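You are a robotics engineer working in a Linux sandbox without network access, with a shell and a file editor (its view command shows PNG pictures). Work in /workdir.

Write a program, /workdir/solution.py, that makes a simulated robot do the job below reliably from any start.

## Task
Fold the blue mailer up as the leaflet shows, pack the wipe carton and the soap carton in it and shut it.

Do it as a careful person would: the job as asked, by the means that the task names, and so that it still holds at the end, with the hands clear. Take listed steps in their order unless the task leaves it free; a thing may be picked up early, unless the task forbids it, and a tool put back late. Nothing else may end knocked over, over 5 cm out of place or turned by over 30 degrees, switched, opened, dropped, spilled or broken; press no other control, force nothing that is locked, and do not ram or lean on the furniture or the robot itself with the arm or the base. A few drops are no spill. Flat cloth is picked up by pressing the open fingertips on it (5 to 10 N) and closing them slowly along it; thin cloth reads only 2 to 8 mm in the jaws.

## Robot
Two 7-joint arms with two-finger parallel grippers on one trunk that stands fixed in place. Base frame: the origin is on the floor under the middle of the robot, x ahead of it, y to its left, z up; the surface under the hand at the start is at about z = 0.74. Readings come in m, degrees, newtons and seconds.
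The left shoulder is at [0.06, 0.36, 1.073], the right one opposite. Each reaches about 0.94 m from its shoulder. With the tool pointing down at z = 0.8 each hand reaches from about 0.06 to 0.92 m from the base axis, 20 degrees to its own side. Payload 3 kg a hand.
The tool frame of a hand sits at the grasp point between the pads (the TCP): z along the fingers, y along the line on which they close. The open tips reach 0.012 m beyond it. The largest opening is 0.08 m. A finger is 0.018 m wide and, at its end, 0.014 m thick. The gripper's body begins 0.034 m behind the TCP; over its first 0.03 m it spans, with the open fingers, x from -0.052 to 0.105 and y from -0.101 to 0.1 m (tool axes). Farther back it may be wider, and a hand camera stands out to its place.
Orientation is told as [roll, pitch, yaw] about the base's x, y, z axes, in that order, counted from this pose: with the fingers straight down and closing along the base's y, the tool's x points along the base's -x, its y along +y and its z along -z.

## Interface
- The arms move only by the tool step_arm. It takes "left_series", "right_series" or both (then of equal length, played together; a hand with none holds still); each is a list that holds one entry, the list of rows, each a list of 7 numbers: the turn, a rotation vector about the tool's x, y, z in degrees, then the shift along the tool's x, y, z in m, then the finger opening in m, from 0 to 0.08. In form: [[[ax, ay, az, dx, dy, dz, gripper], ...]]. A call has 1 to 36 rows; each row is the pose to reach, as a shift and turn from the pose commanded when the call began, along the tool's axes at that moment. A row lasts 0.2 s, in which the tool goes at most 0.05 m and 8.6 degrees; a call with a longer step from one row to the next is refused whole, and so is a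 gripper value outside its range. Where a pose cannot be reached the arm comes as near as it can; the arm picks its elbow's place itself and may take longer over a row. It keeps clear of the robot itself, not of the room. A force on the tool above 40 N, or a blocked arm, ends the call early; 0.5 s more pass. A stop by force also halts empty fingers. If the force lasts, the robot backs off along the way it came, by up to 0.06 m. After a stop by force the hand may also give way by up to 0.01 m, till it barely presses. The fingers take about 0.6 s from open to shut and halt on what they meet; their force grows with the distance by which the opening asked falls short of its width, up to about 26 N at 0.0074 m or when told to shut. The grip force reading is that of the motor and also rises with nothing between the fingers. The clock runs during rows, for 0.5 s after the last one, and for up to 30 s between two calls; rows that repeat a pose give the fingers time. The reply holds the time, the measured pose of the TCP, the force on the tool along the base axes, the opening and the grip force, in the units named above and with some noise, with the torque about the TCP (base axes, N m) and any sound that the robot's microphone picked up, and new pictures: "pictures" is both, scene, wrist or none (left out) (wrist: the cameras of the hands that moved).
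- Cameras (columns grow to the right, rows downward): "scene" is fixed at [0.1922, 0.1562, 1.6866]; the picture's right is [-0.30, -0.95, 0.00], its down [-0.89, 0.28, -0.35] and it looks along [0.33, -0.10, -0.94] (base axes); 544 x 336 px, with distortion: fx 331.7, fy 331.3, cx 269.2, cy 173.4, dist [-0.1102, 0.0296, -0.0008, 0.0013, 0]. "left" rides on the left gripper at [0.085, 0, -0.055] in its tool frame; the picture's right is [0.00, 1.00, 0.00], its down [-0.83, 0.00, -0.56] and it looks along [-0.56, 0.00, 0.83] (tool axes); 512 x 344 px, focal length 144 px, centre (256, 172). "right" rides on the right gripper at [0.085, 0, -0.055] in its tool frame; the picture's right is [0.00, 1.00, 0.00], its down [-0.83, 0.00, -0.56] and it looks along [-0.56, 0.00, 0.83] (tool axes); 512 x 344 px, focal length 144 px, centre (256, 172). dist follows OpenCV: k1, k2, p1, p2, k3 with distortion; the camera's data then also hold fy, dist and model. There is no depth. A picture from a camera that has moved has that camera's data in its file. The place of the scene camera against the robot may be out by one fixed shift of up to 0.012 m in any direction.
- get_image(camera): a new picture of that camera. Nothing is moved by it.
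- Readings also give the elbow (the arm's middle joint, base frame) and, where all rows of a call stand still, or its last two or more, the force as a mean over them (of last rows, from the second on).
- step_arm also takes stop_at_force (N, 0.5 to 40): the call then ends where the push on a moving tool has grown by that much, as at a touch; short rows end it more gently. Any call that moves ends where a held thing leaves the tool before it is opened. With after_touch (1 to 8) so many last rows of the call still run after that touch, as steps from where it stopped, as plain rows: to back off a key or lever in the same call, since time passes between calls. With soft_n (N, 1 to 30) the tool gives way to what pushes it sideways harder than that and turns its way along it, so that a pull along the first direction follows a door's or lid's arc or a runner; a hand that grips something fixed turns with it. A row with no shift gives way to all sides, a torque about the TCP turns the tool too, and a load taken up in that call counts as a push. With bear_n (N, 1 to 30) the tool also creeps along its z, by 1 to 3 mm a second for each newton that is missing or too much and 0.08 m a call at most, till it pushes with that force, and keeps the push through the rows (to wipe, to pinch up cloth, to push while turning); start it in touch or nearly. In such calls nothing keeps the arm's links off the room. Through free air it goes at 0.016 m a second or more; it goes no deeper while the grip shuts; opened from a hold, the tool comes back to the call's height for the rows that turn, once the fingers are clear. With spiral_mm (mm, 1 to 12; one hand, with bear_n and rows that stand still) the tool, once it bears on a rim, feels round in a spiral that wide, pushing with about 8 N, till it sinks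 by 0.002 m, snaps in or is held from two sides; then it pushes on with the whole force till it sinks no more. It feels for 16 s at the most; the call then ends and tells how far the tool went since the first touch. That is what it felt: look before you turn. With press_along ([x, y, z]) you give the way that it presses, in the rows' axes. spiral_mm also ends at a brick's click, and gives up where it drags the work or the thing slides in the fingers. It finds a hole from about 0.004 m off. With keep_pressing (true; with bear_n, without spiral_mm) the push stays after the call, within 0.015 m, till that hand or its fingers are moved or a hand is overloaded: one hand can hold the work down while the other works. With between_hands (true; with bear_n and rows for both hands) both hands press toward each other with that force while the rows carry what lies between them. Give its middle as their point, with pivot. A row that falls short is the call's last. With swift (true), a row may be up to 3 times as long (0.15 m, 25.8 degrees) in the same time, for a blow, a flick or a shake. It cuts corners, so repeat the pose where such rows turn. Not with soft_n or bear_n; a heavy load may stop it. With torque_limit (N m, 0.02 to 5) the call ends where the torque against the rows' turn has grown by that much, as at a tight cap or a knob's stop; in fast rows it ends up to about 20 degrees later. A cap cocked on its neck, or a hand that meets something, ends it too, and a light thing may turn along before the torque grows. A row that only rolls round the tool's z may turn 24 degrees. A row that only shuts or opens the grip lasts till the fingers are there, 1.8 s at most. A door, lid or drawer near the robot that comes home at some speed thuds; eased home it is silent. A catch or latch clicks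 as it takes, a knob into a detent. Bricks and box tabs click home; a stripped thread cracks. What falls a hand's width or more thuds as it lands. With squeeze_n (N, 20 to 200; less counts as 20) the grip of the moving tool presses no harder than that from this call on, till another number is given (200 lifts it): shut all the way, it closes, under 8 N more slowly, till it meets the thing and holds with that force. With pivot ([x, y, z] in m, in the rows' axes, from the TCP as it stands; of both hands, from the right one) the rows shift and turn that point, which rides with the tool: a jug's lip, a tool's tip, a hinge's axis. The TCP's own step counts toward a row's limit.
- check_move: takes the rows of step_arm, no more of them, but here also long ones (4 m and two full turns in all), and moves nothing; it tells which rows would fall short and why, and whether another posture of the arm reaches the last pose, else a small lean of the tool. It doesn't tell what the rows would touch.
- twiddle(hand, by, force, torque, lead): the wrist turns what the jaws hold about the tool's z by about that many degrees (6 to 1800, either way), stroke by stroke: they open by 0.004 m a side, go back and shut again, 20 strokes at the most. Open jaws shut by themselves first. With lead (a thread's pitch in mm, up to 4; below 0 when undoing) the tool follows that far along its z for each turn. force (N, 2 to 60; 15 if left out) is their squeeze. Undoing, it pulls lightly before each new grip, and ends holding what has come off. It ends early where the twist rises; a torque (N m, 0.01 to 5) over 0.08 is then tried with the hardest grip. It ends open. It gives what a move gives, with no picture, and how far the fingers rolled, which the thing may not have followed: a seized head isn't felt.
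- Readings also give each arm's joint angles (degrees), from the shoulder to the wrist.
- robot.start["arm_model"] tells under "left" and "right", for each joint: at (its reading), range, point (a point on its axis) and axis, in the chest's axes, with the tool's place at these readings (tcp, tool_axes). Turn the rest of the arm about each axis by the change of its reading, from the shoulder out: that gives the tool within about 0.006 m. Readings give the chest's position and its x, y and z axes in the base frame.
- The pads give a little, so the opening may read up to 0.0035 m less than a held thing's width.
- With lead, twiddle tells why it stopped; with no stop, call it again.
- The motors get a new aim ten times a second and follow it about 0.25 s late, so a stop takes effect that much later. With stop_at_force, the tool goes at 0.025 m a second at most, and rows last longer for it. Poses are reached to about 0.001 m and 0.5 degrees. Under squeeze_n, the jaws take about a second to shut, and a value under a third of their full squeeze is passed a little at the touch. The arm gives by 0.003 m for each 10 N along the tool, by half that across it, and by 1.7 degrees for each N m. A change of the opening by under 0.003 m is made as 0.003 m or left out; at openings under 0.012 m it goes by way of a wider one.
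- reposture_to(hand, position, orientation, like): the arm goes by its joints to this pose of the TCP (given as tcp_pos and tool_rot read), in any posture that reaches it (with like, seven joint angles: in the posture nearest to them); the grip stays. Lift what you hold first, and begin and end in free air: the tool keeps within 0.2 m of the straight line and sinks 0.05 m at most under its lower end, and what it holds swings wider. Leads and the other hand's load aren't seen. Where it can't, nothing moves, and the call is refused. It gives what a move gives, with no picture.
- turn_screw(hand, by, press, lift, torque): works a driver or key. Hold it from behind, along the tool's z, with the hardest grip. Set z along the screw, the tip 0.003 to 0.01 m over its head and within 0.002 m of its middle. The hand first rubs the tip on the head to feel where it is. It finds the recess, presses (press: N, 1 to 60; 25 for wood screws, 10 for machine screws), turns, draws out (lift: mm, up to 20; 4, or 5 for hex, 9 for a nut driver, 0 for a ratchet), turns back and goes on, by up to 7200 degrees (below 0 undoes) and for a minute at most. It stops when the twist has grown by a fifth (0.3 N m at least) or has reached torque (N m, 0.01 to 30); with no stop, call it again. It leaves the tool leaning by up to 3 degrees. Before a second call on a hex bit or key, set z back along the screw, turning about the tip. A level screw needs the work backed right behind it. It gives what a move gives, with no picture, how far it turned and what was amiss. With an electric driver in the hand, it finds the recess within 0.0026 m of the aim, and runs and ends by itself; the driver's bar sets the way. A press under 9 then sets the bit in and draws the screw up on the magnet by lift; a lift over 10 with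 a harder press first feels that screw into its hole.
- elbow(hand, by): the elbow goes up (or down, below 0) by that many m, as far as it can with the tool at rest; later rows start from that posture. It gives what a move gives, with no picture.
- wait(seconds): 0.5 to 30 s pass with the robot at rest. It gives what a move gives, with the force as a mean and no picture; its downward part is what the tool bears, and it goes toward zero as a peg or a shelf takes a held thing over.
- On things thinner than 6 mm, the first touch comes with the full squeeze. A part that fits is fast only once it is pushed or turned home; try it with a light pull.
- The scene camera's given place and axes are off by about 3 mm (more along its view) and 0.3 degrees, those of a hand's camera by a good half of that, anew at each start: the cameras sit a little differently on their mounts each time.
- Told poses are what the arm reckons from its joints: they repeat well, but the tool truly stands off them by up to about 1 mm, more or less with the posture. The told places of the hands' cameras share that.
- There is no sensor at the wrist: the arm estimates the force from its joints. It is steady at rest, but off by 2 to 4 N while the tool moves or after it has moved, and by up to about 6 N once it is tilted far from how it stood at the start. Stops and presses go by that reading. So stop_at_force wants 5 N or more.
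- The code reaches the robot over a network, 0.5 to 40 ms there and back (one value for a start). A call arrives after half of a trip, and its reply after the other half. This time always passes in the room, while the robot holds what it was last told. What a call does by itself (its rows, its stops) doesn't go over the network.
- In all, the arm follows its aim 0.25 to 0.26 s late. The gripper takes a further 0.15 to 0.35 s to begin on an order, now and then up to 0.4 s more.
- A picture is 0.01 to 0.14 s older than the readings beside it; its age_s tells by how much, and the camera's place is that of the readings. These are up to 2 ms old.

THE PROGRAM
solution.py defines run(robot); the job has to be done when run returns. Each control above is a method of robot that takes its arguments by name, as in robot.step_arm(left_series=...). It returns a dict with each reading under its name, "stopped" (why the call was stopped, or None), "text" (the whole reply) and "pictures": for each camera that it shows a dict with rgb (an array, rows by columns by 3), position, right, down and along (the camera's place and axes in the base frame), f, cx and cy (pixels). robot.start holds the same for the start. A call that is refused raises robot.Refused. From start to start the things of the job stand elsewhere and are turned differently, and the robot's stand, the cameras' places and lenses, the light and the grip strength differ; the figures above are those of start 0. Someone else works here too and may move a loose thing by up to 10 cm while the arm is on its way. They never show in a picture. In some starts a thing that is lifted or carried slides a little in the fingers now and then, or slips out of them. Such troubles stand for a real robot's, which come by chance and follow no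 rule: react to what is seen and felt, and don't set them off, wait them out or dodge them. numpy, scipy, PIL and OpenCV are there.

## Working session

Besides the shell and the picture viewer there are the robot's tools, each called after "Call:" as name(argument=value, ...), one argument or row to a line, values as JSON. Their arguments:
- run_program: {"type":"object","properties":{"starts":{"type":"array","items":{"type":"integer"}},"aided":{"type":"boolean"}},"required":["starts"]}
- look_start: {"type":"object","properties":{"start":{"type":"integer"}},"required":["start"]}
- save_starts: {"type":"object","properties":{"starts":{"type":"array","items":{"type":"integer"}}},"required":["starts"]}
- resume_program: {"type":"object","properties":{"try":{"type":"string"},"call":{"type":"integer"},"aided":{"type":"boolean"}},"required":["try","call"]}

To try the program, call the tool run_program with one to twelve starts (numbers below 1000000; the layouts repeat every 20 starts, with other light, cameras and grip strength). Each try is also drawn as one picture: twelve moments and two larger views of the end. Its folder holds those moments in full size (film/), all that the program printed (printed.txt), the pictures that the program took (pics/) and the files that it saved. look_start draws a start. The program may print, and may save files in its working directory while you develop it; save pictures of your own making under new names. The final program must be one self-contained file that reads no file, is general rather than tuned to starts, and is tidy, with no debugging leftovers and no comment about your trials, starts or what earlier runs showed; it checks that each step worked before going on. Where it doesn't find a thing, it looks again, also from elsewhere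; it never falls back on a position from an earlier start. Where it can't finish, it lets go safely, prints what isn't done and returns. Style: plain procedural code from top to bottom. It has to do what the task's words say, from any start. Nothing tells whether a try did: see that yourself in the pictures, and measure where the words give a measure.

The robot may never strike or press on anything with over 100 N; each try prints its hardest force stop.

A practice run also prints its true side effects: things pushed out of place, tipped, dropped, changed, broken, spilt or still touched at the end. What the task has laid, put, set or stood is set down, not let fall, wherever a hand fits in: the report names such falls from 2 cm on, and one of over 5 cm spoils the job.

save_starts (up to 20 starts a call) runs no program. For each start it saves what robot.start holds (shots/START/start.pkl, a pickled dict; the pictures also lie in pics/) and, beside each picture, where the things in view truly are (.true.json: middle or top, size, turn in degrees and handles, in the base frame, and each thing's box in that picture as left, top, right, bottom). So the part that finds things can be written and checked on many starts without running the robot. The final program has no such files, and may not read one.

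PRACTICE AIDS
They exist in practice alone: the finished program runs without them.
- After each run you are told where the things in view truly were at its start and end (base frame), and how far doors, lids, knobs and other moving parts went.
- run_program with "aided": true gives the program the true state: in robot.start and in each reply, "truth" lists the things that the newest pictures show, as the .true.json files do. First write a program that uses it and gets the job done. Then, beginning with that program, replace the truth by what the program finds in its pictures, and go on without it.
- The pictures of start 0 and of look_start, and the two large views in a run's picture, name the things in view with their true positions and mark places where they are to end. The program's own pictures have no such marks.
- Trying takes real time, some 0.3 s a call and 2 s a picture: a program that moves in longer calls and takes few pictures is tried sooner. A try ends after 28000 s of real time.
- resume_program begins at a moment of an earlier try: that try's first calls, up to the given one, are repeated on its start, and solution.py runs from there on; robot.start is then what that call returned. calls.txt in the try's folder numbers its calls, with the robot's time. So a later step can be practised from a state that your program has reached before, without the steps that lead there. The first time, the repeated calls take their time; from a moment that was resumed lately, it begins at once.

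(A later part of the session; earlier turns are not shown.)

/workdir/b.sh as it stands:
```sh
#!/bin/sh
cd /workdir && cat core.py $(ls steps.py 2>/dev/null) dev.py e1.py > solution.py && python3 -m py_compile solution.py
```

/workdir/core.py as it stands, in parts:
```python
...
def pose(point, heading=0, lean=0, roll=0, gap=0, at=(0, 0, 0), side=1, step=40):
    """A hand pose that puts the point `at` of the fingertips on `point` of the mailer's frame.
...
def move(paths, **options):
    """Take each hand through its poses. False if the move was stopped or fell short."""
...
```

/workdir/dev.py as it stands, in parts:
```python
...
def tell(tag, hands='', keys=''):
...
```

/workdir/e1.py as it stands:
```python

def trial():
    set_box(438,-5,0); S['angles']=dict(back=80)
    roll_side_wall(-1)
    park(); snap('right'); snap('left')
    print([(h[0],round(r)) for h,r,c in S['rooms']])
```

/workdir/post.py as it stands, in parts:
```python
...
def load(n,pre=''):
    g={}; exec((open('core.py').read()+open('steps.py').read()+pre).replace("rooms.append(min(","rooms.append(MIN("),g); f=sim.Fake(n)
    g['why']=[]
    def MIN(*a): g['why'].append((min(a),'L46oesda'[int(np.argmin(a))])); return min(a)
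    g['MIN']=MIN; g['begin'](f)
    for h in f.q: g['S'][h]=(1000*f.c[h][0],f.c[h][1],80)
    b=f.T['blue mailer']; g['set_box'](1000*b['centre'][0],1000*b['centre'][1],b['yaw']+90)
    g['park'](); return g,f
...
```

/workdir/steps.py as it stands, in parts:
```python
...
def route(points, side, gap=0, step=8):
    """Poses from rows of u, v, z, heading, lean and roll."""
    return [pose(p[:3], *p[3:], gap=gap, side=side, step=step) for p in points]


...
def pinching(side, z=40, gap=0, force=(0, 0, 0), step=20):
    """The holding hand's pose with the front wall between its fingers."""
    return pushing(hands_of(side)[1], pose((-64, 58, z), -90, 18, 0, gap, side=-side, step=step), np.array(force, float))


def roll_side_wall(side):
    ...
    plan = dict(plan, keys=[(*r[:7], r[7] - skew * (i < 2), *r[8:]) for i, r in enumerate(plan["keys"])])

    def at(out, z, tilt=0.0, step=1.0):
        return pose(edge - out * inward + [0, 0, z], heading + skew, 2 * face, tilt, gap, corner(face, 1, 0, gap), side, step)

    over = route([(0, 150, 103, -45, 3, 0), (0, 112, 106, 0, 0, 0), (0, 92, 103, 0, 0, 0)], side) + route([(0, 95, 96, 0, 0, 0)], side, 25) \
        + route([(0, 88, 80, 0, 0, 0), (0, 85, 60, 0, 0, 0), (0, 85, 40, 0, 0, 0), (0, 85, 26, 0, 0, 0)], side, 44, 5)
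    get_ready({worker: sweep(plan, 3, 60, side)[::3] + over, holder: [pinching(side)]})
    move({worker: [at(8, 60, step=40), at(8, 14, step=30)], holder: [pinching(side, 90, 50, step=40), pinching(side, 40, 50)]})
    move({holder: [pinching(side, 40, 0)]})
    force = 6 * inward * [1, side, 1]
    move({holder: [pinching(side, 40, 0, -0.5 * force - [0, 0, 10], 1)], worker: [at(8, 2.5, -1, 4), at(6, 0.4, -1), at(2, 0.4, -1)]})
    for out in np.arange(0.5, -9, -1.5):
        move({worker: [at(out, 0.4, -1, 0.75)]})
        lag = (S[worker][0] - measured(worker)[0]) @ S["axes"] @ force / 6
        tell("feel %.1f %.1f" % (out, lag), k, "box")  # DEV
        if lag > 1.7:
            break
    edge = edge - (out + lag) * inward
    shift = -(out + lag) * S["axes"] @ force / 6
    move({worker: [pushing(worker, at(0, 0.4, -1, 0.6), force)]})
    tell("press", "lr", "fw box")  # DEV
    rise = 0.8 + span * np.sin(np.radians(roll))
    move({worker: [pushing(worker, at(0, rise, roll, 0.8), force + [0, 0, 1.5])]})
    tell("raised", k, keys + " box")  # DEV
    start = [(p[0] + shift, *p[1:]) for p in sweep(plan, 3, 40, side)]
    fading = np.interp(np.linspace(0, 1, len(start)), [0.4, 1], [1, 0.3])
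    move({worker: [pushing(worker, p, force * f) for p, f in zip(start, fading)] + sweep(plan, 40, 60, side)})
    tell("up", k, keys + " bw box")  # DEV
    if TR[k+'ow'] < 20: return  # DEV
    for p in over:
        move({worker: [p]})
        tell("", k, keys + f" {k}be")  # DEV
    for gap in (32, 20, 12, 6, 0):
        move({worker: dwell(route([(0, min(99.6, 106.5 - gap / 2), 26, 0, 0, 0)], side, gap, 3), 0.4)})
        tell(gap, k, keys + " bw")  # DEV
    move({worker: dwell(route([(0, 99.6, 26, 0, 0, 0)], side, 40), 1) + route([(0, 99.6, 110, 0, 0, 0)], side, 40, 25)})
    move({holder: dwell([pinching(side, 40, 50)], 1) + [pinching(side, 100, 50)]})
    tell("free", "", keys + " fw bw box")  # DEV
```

Call:
resume_program(
  try="runs/032_start2",
  call=96,
  aided=true,
)

```text
start 2: the program ran to its end; ended at 272 s after 18 calls; force stops 1, the hardest at 45 N; side effects: mailer front is still touched; mailer right inner is still touched; picture: runs/034_start2/film.png
truly, at the start (base frame, m): blue mailer middle [0.413, 0.049, 0.741], turned -89.0 degrees; wipe carton middle [0.625, 0.256, 0.749], turned 5.0 degrees; blue mailer inside top [0.417, 0.049, 0.743], turned -89.0 degrees; soap carton middle [0.554, -0.228, 0.749], turned -51.0 degrees; blue mailer left lid wing middle [0.603, 0.166, 0.741], turned to 0.0 degrees (shut 90.0, open 0.0); blue mailer left back ear middle [0.506, 0.178, 0.741], turned to 0.0 degrees (shut 90.0, open 0.0); blue mailer left wall top middle [0.411, 0.219, 0.741], turned to 0.0 degrees (shut 90.0, open 0.0); blue mailer left inner wall middle [0.411, 0.253, 0.741], turned to 0.0 degrees (shut 90.0, open 0.0); blue mailer left outer wall middle [0.412, 0.184, 0.741], turned to 0.0 degrees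 (shut 90.0, open 0.0); blue mailer lid middle [0.603, 0.051, 0.741], turned to 0.0 degrees (shut 90.0, open 0.0); blue mailer back wall middle [0.509, 0.05, 0.741], turned to -0.0 degrees (shut 90.0, open 0.0); yellow t-shirt middle [0.521, 0.45, 0.772], its own corners (two of the hem, then the upper outer ends) [[0.442, 0.445, 0.741], [0.514, 0.454, 0.741], [0.57, 0.351, 0.741], [0.466, 0.526, 0.741]], the middle of its top edge [0.605, 0.427, 0.745], 20% lying open; blue mailer tuck flap middle [0.693, 0.052, 0.741], turned to -0.0 degrees (shut 90.0, open 0.0); blue mailer left front ear middle [0.318, 0.177, 0.741], turned to -0.0 degrees (shut 90.0, open 0.0); mailer leaflet middle [0.835, 0.014, 0.873], turned -92.0 degrees; blue mailer right lid wing middle [0.605, -0.065, 0.741], turned to 0.0 degrees (shut 90.0, open 0.0)
truly, at the end (base frame, m): blue mailer middle [0.44, -0.002, 0.741], turned -89.0 degrees; wipe carton middle [0.625, 0.256, 0.749], turned 5.0 degrees; blue mailer inside top [0.444, -0.001, 0.743], turned -89.0 degrees; soap carton middle [0.554, -0.228, 0.749], turned -51.0 degrees; blue mailer right wall top middle [0.441, -0.103, 0.808], turned to 22.4 degrees (shut 90.0, open 0.0); blue mailer right inner wall middle [0.441, -0.073, 0.8], turned to 87.0 degrees (shut 90.0, open 0.0); blue mailer right outer wall middle [0.441, -0.105, 0.773], turned to 90.0 degrees (shut 90.0, open 0.0); blue mailer right front ear middle [0.406, -0.102, 0.772], turned to 89.6 degrees (shut 90.0, open 0.0); blue mailer left front ear middle [0.402, 0.102, 0.772], turned to 81.9 degrees (shut 90.0, open 0.0); blue mailer right back ear middle [0.487, -0.099, 0.779], turned to 93.9 degrees (shut 90.0, open 0.0); blue mailer front wall middle [0.375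, -0.003, 0.773], turned to 89.0 degrees (shut 90.0, open 0.0); blue mailer left outer wall middle [0.437, 0.133, 0.742], turned to 0.0 degrees (shut 90.0, open 0.0); blue mailer left back ear middle [0.484, 0.103, 0.779], turned to 81.8 degrees (shut 90.0, open 0.0); blue mailer right lid wing middle [0.543, -0.115, 0.863], turned to 1.2 degrees (shut 90.0, open 0.0); blue mailer back wall middle [0.513, 0.0, 0.772], turned to 72.7 degrees (shut 90.0, open 0.0); blue mailer left wall top middle [0.437, 0.168, 0.742], turned to -0.0 degrees (shut 90.0, open 0.0)
truly, parts that move: blue mailer left lid wing turns from 90 (shut) to 0 (open) degrees: 0 at the start, 0 to 0 on the way, 0 at the end; blue mailer left back ear turns from 90 (shut) to 0 (open) degrees: 0 at the start, 0 to 82 on the way, 81.8 at the end; blue mailer left wall top turns from 90 (shut) to 0 (open) degrees: 0 at the start, 0 to 0 on the way, -0 at the end; blue mailer left inner wall turns from 90 (shut) to 0 (open) degrees: 0 at the start, 0 to 0.3 on the way, 0.3 at the end; blue mailer left outer wall turns from 90 (shut) to 0 (open) degrees: 0 at the start, 0 to 0 on the way, 0 at the end; blue mailer lid turns from 90 (shut) to 0 (open) degrees: 0 at the start, 0 to 0 on the way, -0 at the end; blue mailer back wall turns from 90 (shut) to 0 (open) degrees: -0 at the start, -0 to 73.6 on the way, 72.7 at the end; blue mailer tuck flap turns from 90 (shut) to 0 (open) degrees: -0 at the start, -0 to -0 on the way, -0 at the end
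feel 0.5 0.9 R [   0.2 -246.5    1.2] e [-0.6 -0.9  0.3] F [0 1 0] w0.0 box [0 2 2] 0.0 0
feel -1.0 1.1 R [   1.2 -245.2    1.2] e [ 0.4 -1.1  0.3] F [ 0  1 -1] w0.0 box [0 2 2] 0.0 0
feel -2.5 1.5 R [   0.3 -244.1    1.5] e [-0.5 -1.5  0.6] F [ 1 -1  0] w0.0 box [0 2 2] 0.0 0
feel -4.0 1.3 R [   0.7 -242.4    1.5] e [-0.1 -1.3  0.6] F [ 2 -3  2] w0.0 box [0 2 2] 0.0 0
feel -5.5 2.3 R [   0.9 -241.9    1.5] e [ 0.1 -2.3  0.6] F [ 1 -6  2] w0.0 box [0 2 2] 0.0 0
press L [-64.8  58.8  40. ] e [0.  1.2 3.5] F [-1  5 10] w2.9 R [   0.9 -241.9    1.5] e [ 0.1 -2.6  0.3] F [ 1 -6  2] w0.0 fw=89.2 box [0 2 2] 0.0 0
raised R [   1.3 -241.8    5. ] e [-0.  -2.4  0.5] F [ 3 -3  0] w0.0 row=1.8 rwt=1.0 riw=0.8 box [0 2 2] 0.0 0
up R [   5.7 -176.8   95.8] e [-0.4 -0.2  0.7] F [-1 -2  2] w0.0 row=34.7 rwt=29.5 riw=14.3 bw=71.6 box [1 3 1] 1.0 0
 R [   0.1 -149.9  103.2] e [0.1 0.1 0.2] F [ 0 -1  3] w0.0 row=44.9 rwt=46.5 riw=12.0 rbe=82.4
 R [   0.4 -113.1  106.1] e [ 0.4 -1.1  0.1] F [ 0 -2  1] w0.0 row=61.9 rwt=52.5 riw=10.8 rbe=82.4
 R [  0.5 -92.8 103.1] e [ 0.5 -0.8  0.1] F [ 0 -2  2] w0.0 row=72.8 rwt=53.2 riw=10.7 rbe=83.0
 R [  0.5 -95.2  96. ] e [ 0.5 -0.2  0. ] F [0 0 3] w25.1 row=76.6 rwt=60.1 riw=11.1 rbe=84.5
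 R [  0.2 -88.2  80.8] e [ 0.2 -0.2  0.8] F [1 0 4] w44.1 row=85.0 rwt=53.6 riw=29.4 rbe=92.3
 R [  0.1 -84.   62.9] e [0.1 0.9 2.9] F [-1  2 11] w44.3 row=90.3 rwt=25.9 riw=78.0 rbe=97.1
!! stopped in row 4 (right hand): F at 45 N 
STOPPED L [-64.   59.5  39.9] e [0. 0. 0.] F [-2  2 -1] w2.9 R [  0.5 -83.   58.7] e [0. 0. 0.] F [1 1 6] w44.1
```

```bash
cd /workdir && ls runs/034_start2/film | tail -4; python3 - <<'EOF'
import cv2,pickle
im=cv2.imread('/workdir/runs/034_start2/film.png'); cv2.imwrite('/workdir/v/a.png',im[600:,:])
L=pickle.load(open('/workdir/runs/034_start2/log.pkl','rb'))
for r,c in L[-4:]: print(r['t'],r['right_ft_force'],r['right_moment'],r['left_ft_force'],r['left_moment'],[(t['name'][12:],t['now']) for t in r['truth'] if 'now' in t and 'left' not in t['name']])
EOF
```

```text
08_267s.png
09_267s.png
10_272s.png
11_272s.png
267.3 [-0.1, 0.1, 2.8] [0.03, 0.06, -0.12] [-0.4, 3.8, 9.9] [-0.18, -0.3, 0.37] [('right inner wall', 11.1), ('right wall top', 60.1), ('front wall', 88.9), ('right outer wall', 76.6), ('right front ear', 88.5), ('right back ear', 84.5), ('right lid wing', 1.2), ('lid', -0.0)]
268.6 [1.2, 0.2, 4.4] [0.11, 0.12, -0.07] [-0.2, 3.7, 10.0] [-0.23, -0.3, 0.36] [('right inner wall', 29.4), ('right wall top', 53.6), ('right outer wall', 85.0), ('front wall', 88.9), ('right front ear', 89.2), ('right back ear', 92.3), ('right lid wing', 1.2), ('back wall', 71.6)]
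270.1 [-0.8, 1.9, 10.8] [0.21, 0.06, -0.08] [0.0, 3.4, 9.9] [-0.29, -0.31, 0.35] [('right wall top', 25.9), ('right inner wall', 78.0), ('right outer wall', 90.3), ('right front ear', 89.9), ('right back ear', 97.1), ('front wall', 88.9), ('right lid wing', 1.2), ('back wall', 72.2)]
271.5 [1.3, 1.0, 5.7] [0.18, 0.12, -0.05] [-1.5, 1.7, -0.7] [-0.27, -0.23, 0.11] [('right wall top', 22.4), ('right inner wall', 87.0), ('right outer wall', 90.0), ('right front ear', 89.6), ('right back ear', 93.9), ('front wall', 89.0), ('right lid wing', 1.2), ('back wall', 72.7)]
```

View /workdir/v/a.png

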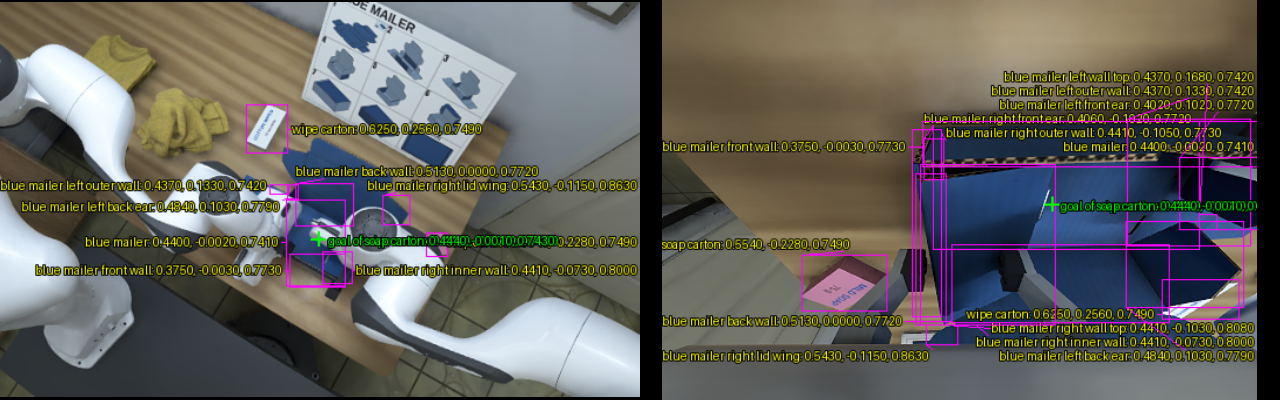

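```bash
cd /workdir && python3 - <<'EOF'
s=open('steps.py').read()
s=s.replace('pose((-64, 58, z), -90, 18, 0, gap','pose((-64, 79, z), -90, 8, -1, gap')
s=s.replace('''holder: [pinching(side, 90, 50, step=40), pinching(side, 40, 50)]})
    move({holder: [pinching(side, 40, 0)]})
''','''holder: route([(-48, 86, 95, -90, 8, -1)], -side, 76, 40) + route([(-48, 88, 32, -90, 8, -1)], -side, 76, 20)})
    for p in route([(-48, 90, 22.5, -90, 8, -1), (-56, 85, 20, -90, 8, -1), (-64, 79, 19.5, -90, 8, -2)], -side, 76, 1.5):
        move({holder: [p]})
        tell("drag", holder[0], "fw bw lbe box")  # DEV
    move({holder: [pinching(side, 19.5, 0)]})
''').replace("pinching(side, 40, 0, -0.5","pinching(side, 19.8, 0, -0.5").replace('''        tell("feel %.1f %.1f" % (out, lag), k, "box")  # DEV
''','').replace('tell("press", "lr", "fw box")','tell("press", "lr", "fw bw box")')
s=s.replace('''    for p in over:
''','''    move({worker: over[:3]})
    for p in over[3:]:
''')
open('steps.py','w').write(s)
EOF
./b.sh
```

```text
(no output)
```

Call:
resume_program(
  try="runs/032_start2",
  call=96,
  aided=true,
)

```text
start 2: the program ran to its end; ended at 271 s after 19 calls; force stops 0; side effects: none; picture: runs/035_start2/film.png
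truly, at the start (base frame, m): blue mailer middle [0.413, 0.049, 0.741], turned -89.0 degrees; wipe carton middle [0.625, 0.256, 0.749], turned 5.0 degrees; blue mailer inside top [0.417, 0.049, 0.743], turned -89.0 degrees; soap carton middle [0.554, -0.228, 0.749], turned -51.0 degrees; blue mailer left lid wing middle [0.603, 0.166, 0.741], turned to 0.0 degrees (shut 90.0, open 0.0); blue mailer left back ear middle [0.506, 0.178, 0.741], turned to 0.0 degrees (shut 90.0, open 0.0); blue mailer left wall top middle [0.411, 0.219, 0.741], turned to 0.0 degrees (shut 90.0, open 0.0); blue mailer left inner wall middle [0.411, 0.253, 0.741], turned to 0.0 degrees (shut 90.0, open 0.0); blue mailer left outer wall middle [0.412, 0.184, 0.741], turned to 0.0 degrees (shut 90.0, open 0.0); blue mailer lid middle [0.603, 0.051, 0.741], turned to 0.0 degrees (shut 90.0, open 0.0); blue mailer back wall middle [0.509, 0.05, 0.741], turned to -0.0 degrees (shut 90.0, open 0.0); yellow t-shirt middle [0.521, 0.45, 0.772], its own corners (two of the hem, then the upper outer ends) [[0.442, 0.445, 0.741], [0.514, 0.454, 0.741], [0.57, 0.351, 0.741], [0.466, 0.526, 0.741]], the middle of its top edge [0.605, 0.427, 0.745], 20% lying open; blue mailer tuck flap middle [0.693, 0.052, 0.741], turned to -0.0 degrees (shut 90.0, open 0.0); blue mailer left front ear middle [0.318, 0.177, 0.741], turned to -0.0 degrees (shut 90.0, open 0.0); mailer leaflet middle [0.835, 0.014, 0.873], turned -92.0 degrees; blue mailer right lid wing middle [0.605, -0.065, 0.741], turned to 0.0 degrees (shut 90.0, open 0.0)
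truly, at the end (base frame, m): blue mailer middle [0.471, 0.105, 0.741], turned -70.0 degrees; wipe carton middle [0.625, 0.256, 0.749], turned 5.0 degrees; blue mailer inside top [0.475, 0.107, 0.743], turned -70.0 degrees; soap carton middle [0.595, -0.224, 0.749], turned -86.0 degrees; blue mailer left lid wing middle [0.53, 0.25, 0.861], turned to 0.0 degrees (shut 90.0, open 0.0); blue mailer left back ear middle [0.479, 0.219, 0.779], turned to 81.3 degrees (shut 90.0, open 0.0); blue mailer left front ear middle [0.393, 0.185, 0.779], turned to 86.5 degrees (shut 90.0, open 0.0); blue mailer left outer wall middle [0.424, 0.232, 0.742], turned to 0.0 degrees (shut 90.0, open 0.0); blue mailer left wall top middle [0.412, 0.264, 0.742], turned to -0.1 degrees (shut 90.0, open 0.0); blue mailer lid middle [0.57, 0.142, 0.86], turned to 0.2 degrees (shut 90.0, open 0.0); blue mailer left inner wall middle [0.4, 0.297, 0.742], turned to 0.3 degrees (shut 90.0, open 0.0); blue mailer tuck flap middle [0.597, 0.152, 0.946], turned to 1.3 degrees (shut 90.0, open 0.0); blue mailer back wall middle [0.541, 0.131, 0.771], turned to 70.8 degrees (shut 90.0, open 0.0); blue mailer front wall middle [0.403, 0.08, 0.771], turned to 73.2 degrees (shut 90.0, open 0.0); yellow t-shirt middle [0.521, 0.45, 0.772], its own corners (two of the hem, then the upper outer ends) [[0.442, 0.445, 0.741], [0.514, 0.454, 0.741], [0.57, 0.351, 0.741], [0.466, 0.526, 0.741]], the middle of its top edge [0.605, 0.427, 0.745], 20% lying open; blue mailer right inner wall middle [0.543, -0.086, 0.742], turned to 0.6 degrees (shut 90.0, open 0.0)
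truly, parts that move: blue mailer left lid wing turns from 90 (shut) to 0 (open) degrees: 0 at the start, 0 to 0 on the way, 0 at the end; blue mailer left back ear turns from 90 (shut) to 0 (open) degrees: 0 at the start, 0 to 82.1 on the way, 81.3 at the end; blue mailer left wall top turns from 90 (shut) to 0 (open) degrees: 0 at the start, -0.1 to 0 on the way, -0.1 at the end; blue mailer left inner wall turns from 90 (shut) to 0 (open) degrees: 0 at the start, 0 to 0.3 on the way, 0.3 at the end; blue mailer left outer wall turns from 90 (shut) to 0 (open) degrees: 0 at the start, 0 to 6.9 on the way, 0 at the end; blue mailer lid turns from 90 (shut) to 0 (open) degrees: 0 at the start, 0 to 0.2 on the way, 0.2 at the end; blue mailer back wall turns from 90 (shut) to 0 (open) degrees: -0 at the start, -0 to 75.3 on the way, 70.8 at the end; blue mailer tuck flap turns from 90 (shut) to 0 (open) degrees: -0 at the start, -0 to 1.3 on the way, 1.3 at the end
drag L [-48.7  90.7  23.1] e [-0.7  0.6  0.6] F [0 1 2] w75.8 fw=75.0 bw=74.1 lbe=81.2 box [0 0 2] 0.0 0
drag L [-54.5  85.9  23.8] e [1.5 0.8 3.8] F [ 4  4 12] w75.8 fw=71.1 bw=75.3 lbe=82.1 box [0 0 2] 0.0 0
drag L [-63.3  79.8  24.6] e [0.7 0.7 5.1] F [ 3  4 18] w75.8 fw=65.0 bw=75.2 lbe=82.1 box [0 0 2] 0.0 0
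press L [-64.1  76.9  22.7] e [ 0.9 -1.9  6.5] F [ 4 -4 17] w38.4 R [   0.3 -235.5    1. ] e [-0.5 -0.6 -0.2] F [1 0 1] w0.0 fw=69.2 bw=73.9 box [36 68 11] 38.0 5
raised R [   0.8 -235.5    5.2] e [-0.5 -0.6  0.6] F [0 2 0] w0.0 row=-1.0 rwt=-0.3 riw=0.3 box [36 68 11] 38.0 5
up R [   5.8 -177.    95.2] e [-0.3 -0.4  0.1] F [ 1 -1  1] w0.0 row=0.0 rwt=0.3 riw=0.7 bw=70.5 box [20 74  2] 30.0 0
[('r', 46), ('l', 48)]
```

```bash
cd /workdir && ls && cat b.sh && cat core.py
```

```text
__pycache__
b.sh
chk.py
cmp.py
core.py
dev.py
e1.py
hand_meas.py
ikfit.py
kin.py
layouts.pkl
lg.py
lib0.py
model.py
mont.py
o1.txt
o2.txt
opt2.py
opt3.py
opt_ear.py
ortho.py
pics
post.py
pr.sh
runs
shots
sim.py
solution.py
start0
steps.py
sv.py
t1.py
t2.py
tab.py
v
#!/bin/sh
cd /workdir && cat core.py $(ls steps.py 2>/dev/null) dev.py e1.py > solution.py && python3 -m py_compile solution.py
import numpy as np
import cv2
from scipy.spatial.transform import Rotation as Rot

HANDS = ("left", "right")
DOWN = np.diag([-1.0, 1.0, -1.0])   # tool axes with the fingers straight down
TIP = 12.0                          # the fingertips reach this far beyond the TCP
S = {}                              # robot, last reply, commanded poses, pose of the mailer


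def turn(axes, degrees):
    return Rot.from_euler(axes, degrees, degrees=True).as_matrix()


def measured(hand):
    """The TCP (mm) and the tool's axes as last read."""
    return 1000 * np.array(S["last"][hand + "_tcp_pos"]), turn("xyz", S["last"][hand + "_tool_rot"]) @ DOWN


def set_box(x, y, heading):
    S["origin"], S["heading"] = np.array([x, y, S["table"]]), heading
    S["axes"] = turn("z", heading)


def pose(point, heading=0, lean=0, roll=0, gap=0, at=(0, 0, 0), side=1, step=40):
    """A hand pose that puts the point `at` of the fingertips on `point` of the mailer's frame.

    lean tilts the hand toward its camera; side -1 mirrors the pose; step is the way per row."""
    axes = S["axes"] @ turn("ZYX", [side * heading, -lean, side * roll]) @ DOWN
    place = S["origin"] + S["axes"] @ (np.array(point, float) * [1, side, 1])
    return place - axes @ [at[0], side * at[1], TIP - at[2]], axes, gap, step


def attitude(hand, axes):
    """Heading, pitch and roll of a tool, with the heading inside the range of that hand's wrist."""
    angles = Rot.from_matrix(axes @ DOWN).as_euler("ZYX", degrees=True)
    middle = -85 if hand == "left" else 90
    angles[0] = (angles[0] - middle + 180) % 360 + middle - 180
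    return angles


def rows_through(hand, poses, start, most=8.3):
    place, angles = start[0], attitude(hand, start[1])
    rows = []
    for goal, axes, gap, step in poses:
        change = attitude(hand, axes) - angles
        samples = Rot.from_euler("ZYX", angles + np.linspace(0, 1, 21)[:, None] * change, degrees=True)
        swing = 20 * np.degrees((samples[:-1].inv() * samples[1:]).magnitude().max())
        count = int(np.ceil(max(1, np.linalg.norm(goal - place) / step - 1e-6, swing / most)))
        for part in np.arange(1, count + 1) / count:
            rows.append((place + (goal - place) * part, turn("ZYX", angles + change * part) @ DOWN, gap))
        place, angles = goal, angles + change
    return rows


def series(hand, rows):
    place, axes = S[hand][:2]
    return [[[*Rot.from_matrix(axes.T @ a).as_rotvec(degrees=True).tolist(), *(axes.T @ (p - place) / 1000).tolist(), gap / 1000]
             for p, a, gap in rows]]


def move(paths, **options):
    """Take each hand through its poses. False if the move was stopped or fell short."""
    rows = {hand: rows_through(hand, poses, S[hand]) for hand, poses in paths.items()}
    count = max(map(len, rows.values()))
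    rows = {hand: r + r[-1:] * (count - len(r)) for hand, r in rows.items()}
    for first in range(0, count, 36):
        part = {hand: r[first:first + 36] for hand, r in rows.items()}
        reply = S["last"] = S["robot"].step_arm(**{hand + "_series": series(hand, r) for hand, r in part.items()}, **options)
        S.update({hand: r[-1] for hand, r in part.items()})
        short = [hand for hand in HANDS if reply["stopped"] or hand + " hand out of reach" in reply["text"]]
        for hand in short:
            S[hand] = (*measured(hand), S[hand][2])
        if short:
            return False
    return True


def wait(seconds):
    S["last"] = S["robot"].wait(seconds=seconds)


def begin(robot):
    S.update(robot=robot, last=robot.start, model=robot.start["arm_model"], table=740.0, angles={})
    for hand in HANDS:
        S[hand] = (*measured(hand), float(np.clip(1000 * robot.start[hand + "_width"], 0, 80)))


def pushing(hand, where, force):
    """The pose `where`, aimed so far beyond a touch that the arm pushes with this force (mailer's axes)."""
    outward = (where[0] - [60, 360 if hand == "left" else -360, 0]) * [1, 1, 0]
    outward /= np.linalg.norm(outward)
    force = S["axes"] @ force
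    give = force * [0.43, 0.43, 0.38] + 0.13 * (outward * force[2] + np.array([0, 0, outward @ force]))
    return (where[0] + give, *where[1:])
def arm(hand, joints):
    """For these joint angles: the TCP, the tool's axes, the Jacobian, and points in elbow, forearm and wrist."""
    model = S["model"][hand]
    axes, shift = np.array(S["last"]["chest axes"]).T, np.array(S["last"]["chest position"])
    points, ways = [], []
    for point, way, change in zip(np.array(model["point"]), np.array(model["axis"]), np.radians(joints - model["at"])):
        points.append(axes @ point + shift)
        ways.append(axes @ way)
        spin = cv2.Rodrigues(way * change)[0]
        axes, shift = axes @ spin, shift + axes @ (point - spin @ point)
    tcp = axes @ model["tcp"] + shift
    jacobian = np.hstack([np.cross(ways, tcp - points), ways]).T
    bulk = [points[3], (points[3] + points[5]) / 2, points[5], points[5] + ways[5] * (-0.08 if hand == "left" else 0.08), points[6]]
    return 1000 * tcp, axes @ np.array(model["tool_axes"]).T, jacobian, 1000 * np.array(bulk)


def follow(hand, joints, place, axes, rounds=2):
    """The joint angles that the arm takes on as its tool goes to a pose nearby."""
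    for _ in range(rounds):
        tcp, tool, jacobian, _ = arm(hand, joints)
        error = np.r_[(place - tcp) / 1000, cv2.Rodrigues(axes @ tool.T)[0].ravel()]
        change = np.degrees(jacobian.T @ np.linalg.solve(jacobian @ jacobian.T + 1e-5 * np.eye(6), error))
        joints = joints + change / max(1, np.abs(change).max() / 30)
    return joints


def rehearse(hand, joints, poses, others):
    """How much room an arm keeps, on its way through these poses, from its limits, the lid and the other arm."""
    low, high = np.array(S["model"][hand]["range"]).T
    rooms, trail = [], []
    lid_axes, lid_shift = panel_frames(S["angles"])["lid"]
    for place, axes, _ in rows_through(hand, [(*p[:3], 90) for p in poses], arm(hand, joints)[:2], 16):
        joints = follow(hand, joints, place, axes)
        bulk = arm(hand, joints)[3]
        lid = np.abs(((bulk[:4] - S["origin"]) @ S["axes"] - lid_shift) @ lid_axes - [200, 0, 10]) - [105, 125, 20]
        rooms.append(min(2 * np.min([joints - low, high - joints]), joints[3] - 30, joints[5] + 13,
                         (bulk[0, 1] if hand == "left" else -bulk[0, 1]) / 6, (bulk[0, 2] - 1050) / 3,
                         np.hypot(bulk[2:4, 0] - 60, np.abs(bulk[2:4, 1]) - 360).min() / 2 - 80,
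                         np.linalg.norm(np.maximum(lid, 0), axis=1).min() - 55,
                         np.linalg.norm(bulk[:4, None] - others, axis=2).min(initial=999) / 2 - 60))
        trail.append(bulk)
    return min(rooms) + 0.1 * np.mean(rooms), np.vstack(trail)


def get_ready(paths):
    """Where the way through these poses needs it, swing an arm's elbow round, high above the table."""
    others = np.zeros((0, 3))
    for hand, poses in paths.items():
        rest = parked(1 if hand == "left" else -1)
        high = above(rest, 150)
        room, trail = rehearse(hand, np.array(S["last"][hand + "_joint angles"]), poses + [rest], others)
        choice = None
        for swing in range(-45, 76, 15) if room < 22 else ():
            guess = np.array([-70 * np.sign(swing), abs(swing), 90 * np.sign(swing), 140, -swing, 50, swing - 75.0])
            joints = follow(hand, guess, *high[:2], 8)
            result = rehearse(hand, joints, [high, rest] + poses + [rest], others)
            if result[0] > room + 2:
                choice, (room, trail) = joints, result
        S.setdefault("rooms", []).append((hand, room, choice))  # DEV
        if choice is not None:
            move({hand: [high]})
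            S["last"] = S["robot"].reposture_to(hand=hand, position=(high[0] / 1000).tolist(), like=choice.tolist(),
                                                orientation=Rot.from_matrix(high[1] @ DOWN).as_euler("xyz", degrees=True).tolist())
            move({hand: [rest]})
        others = trail
```

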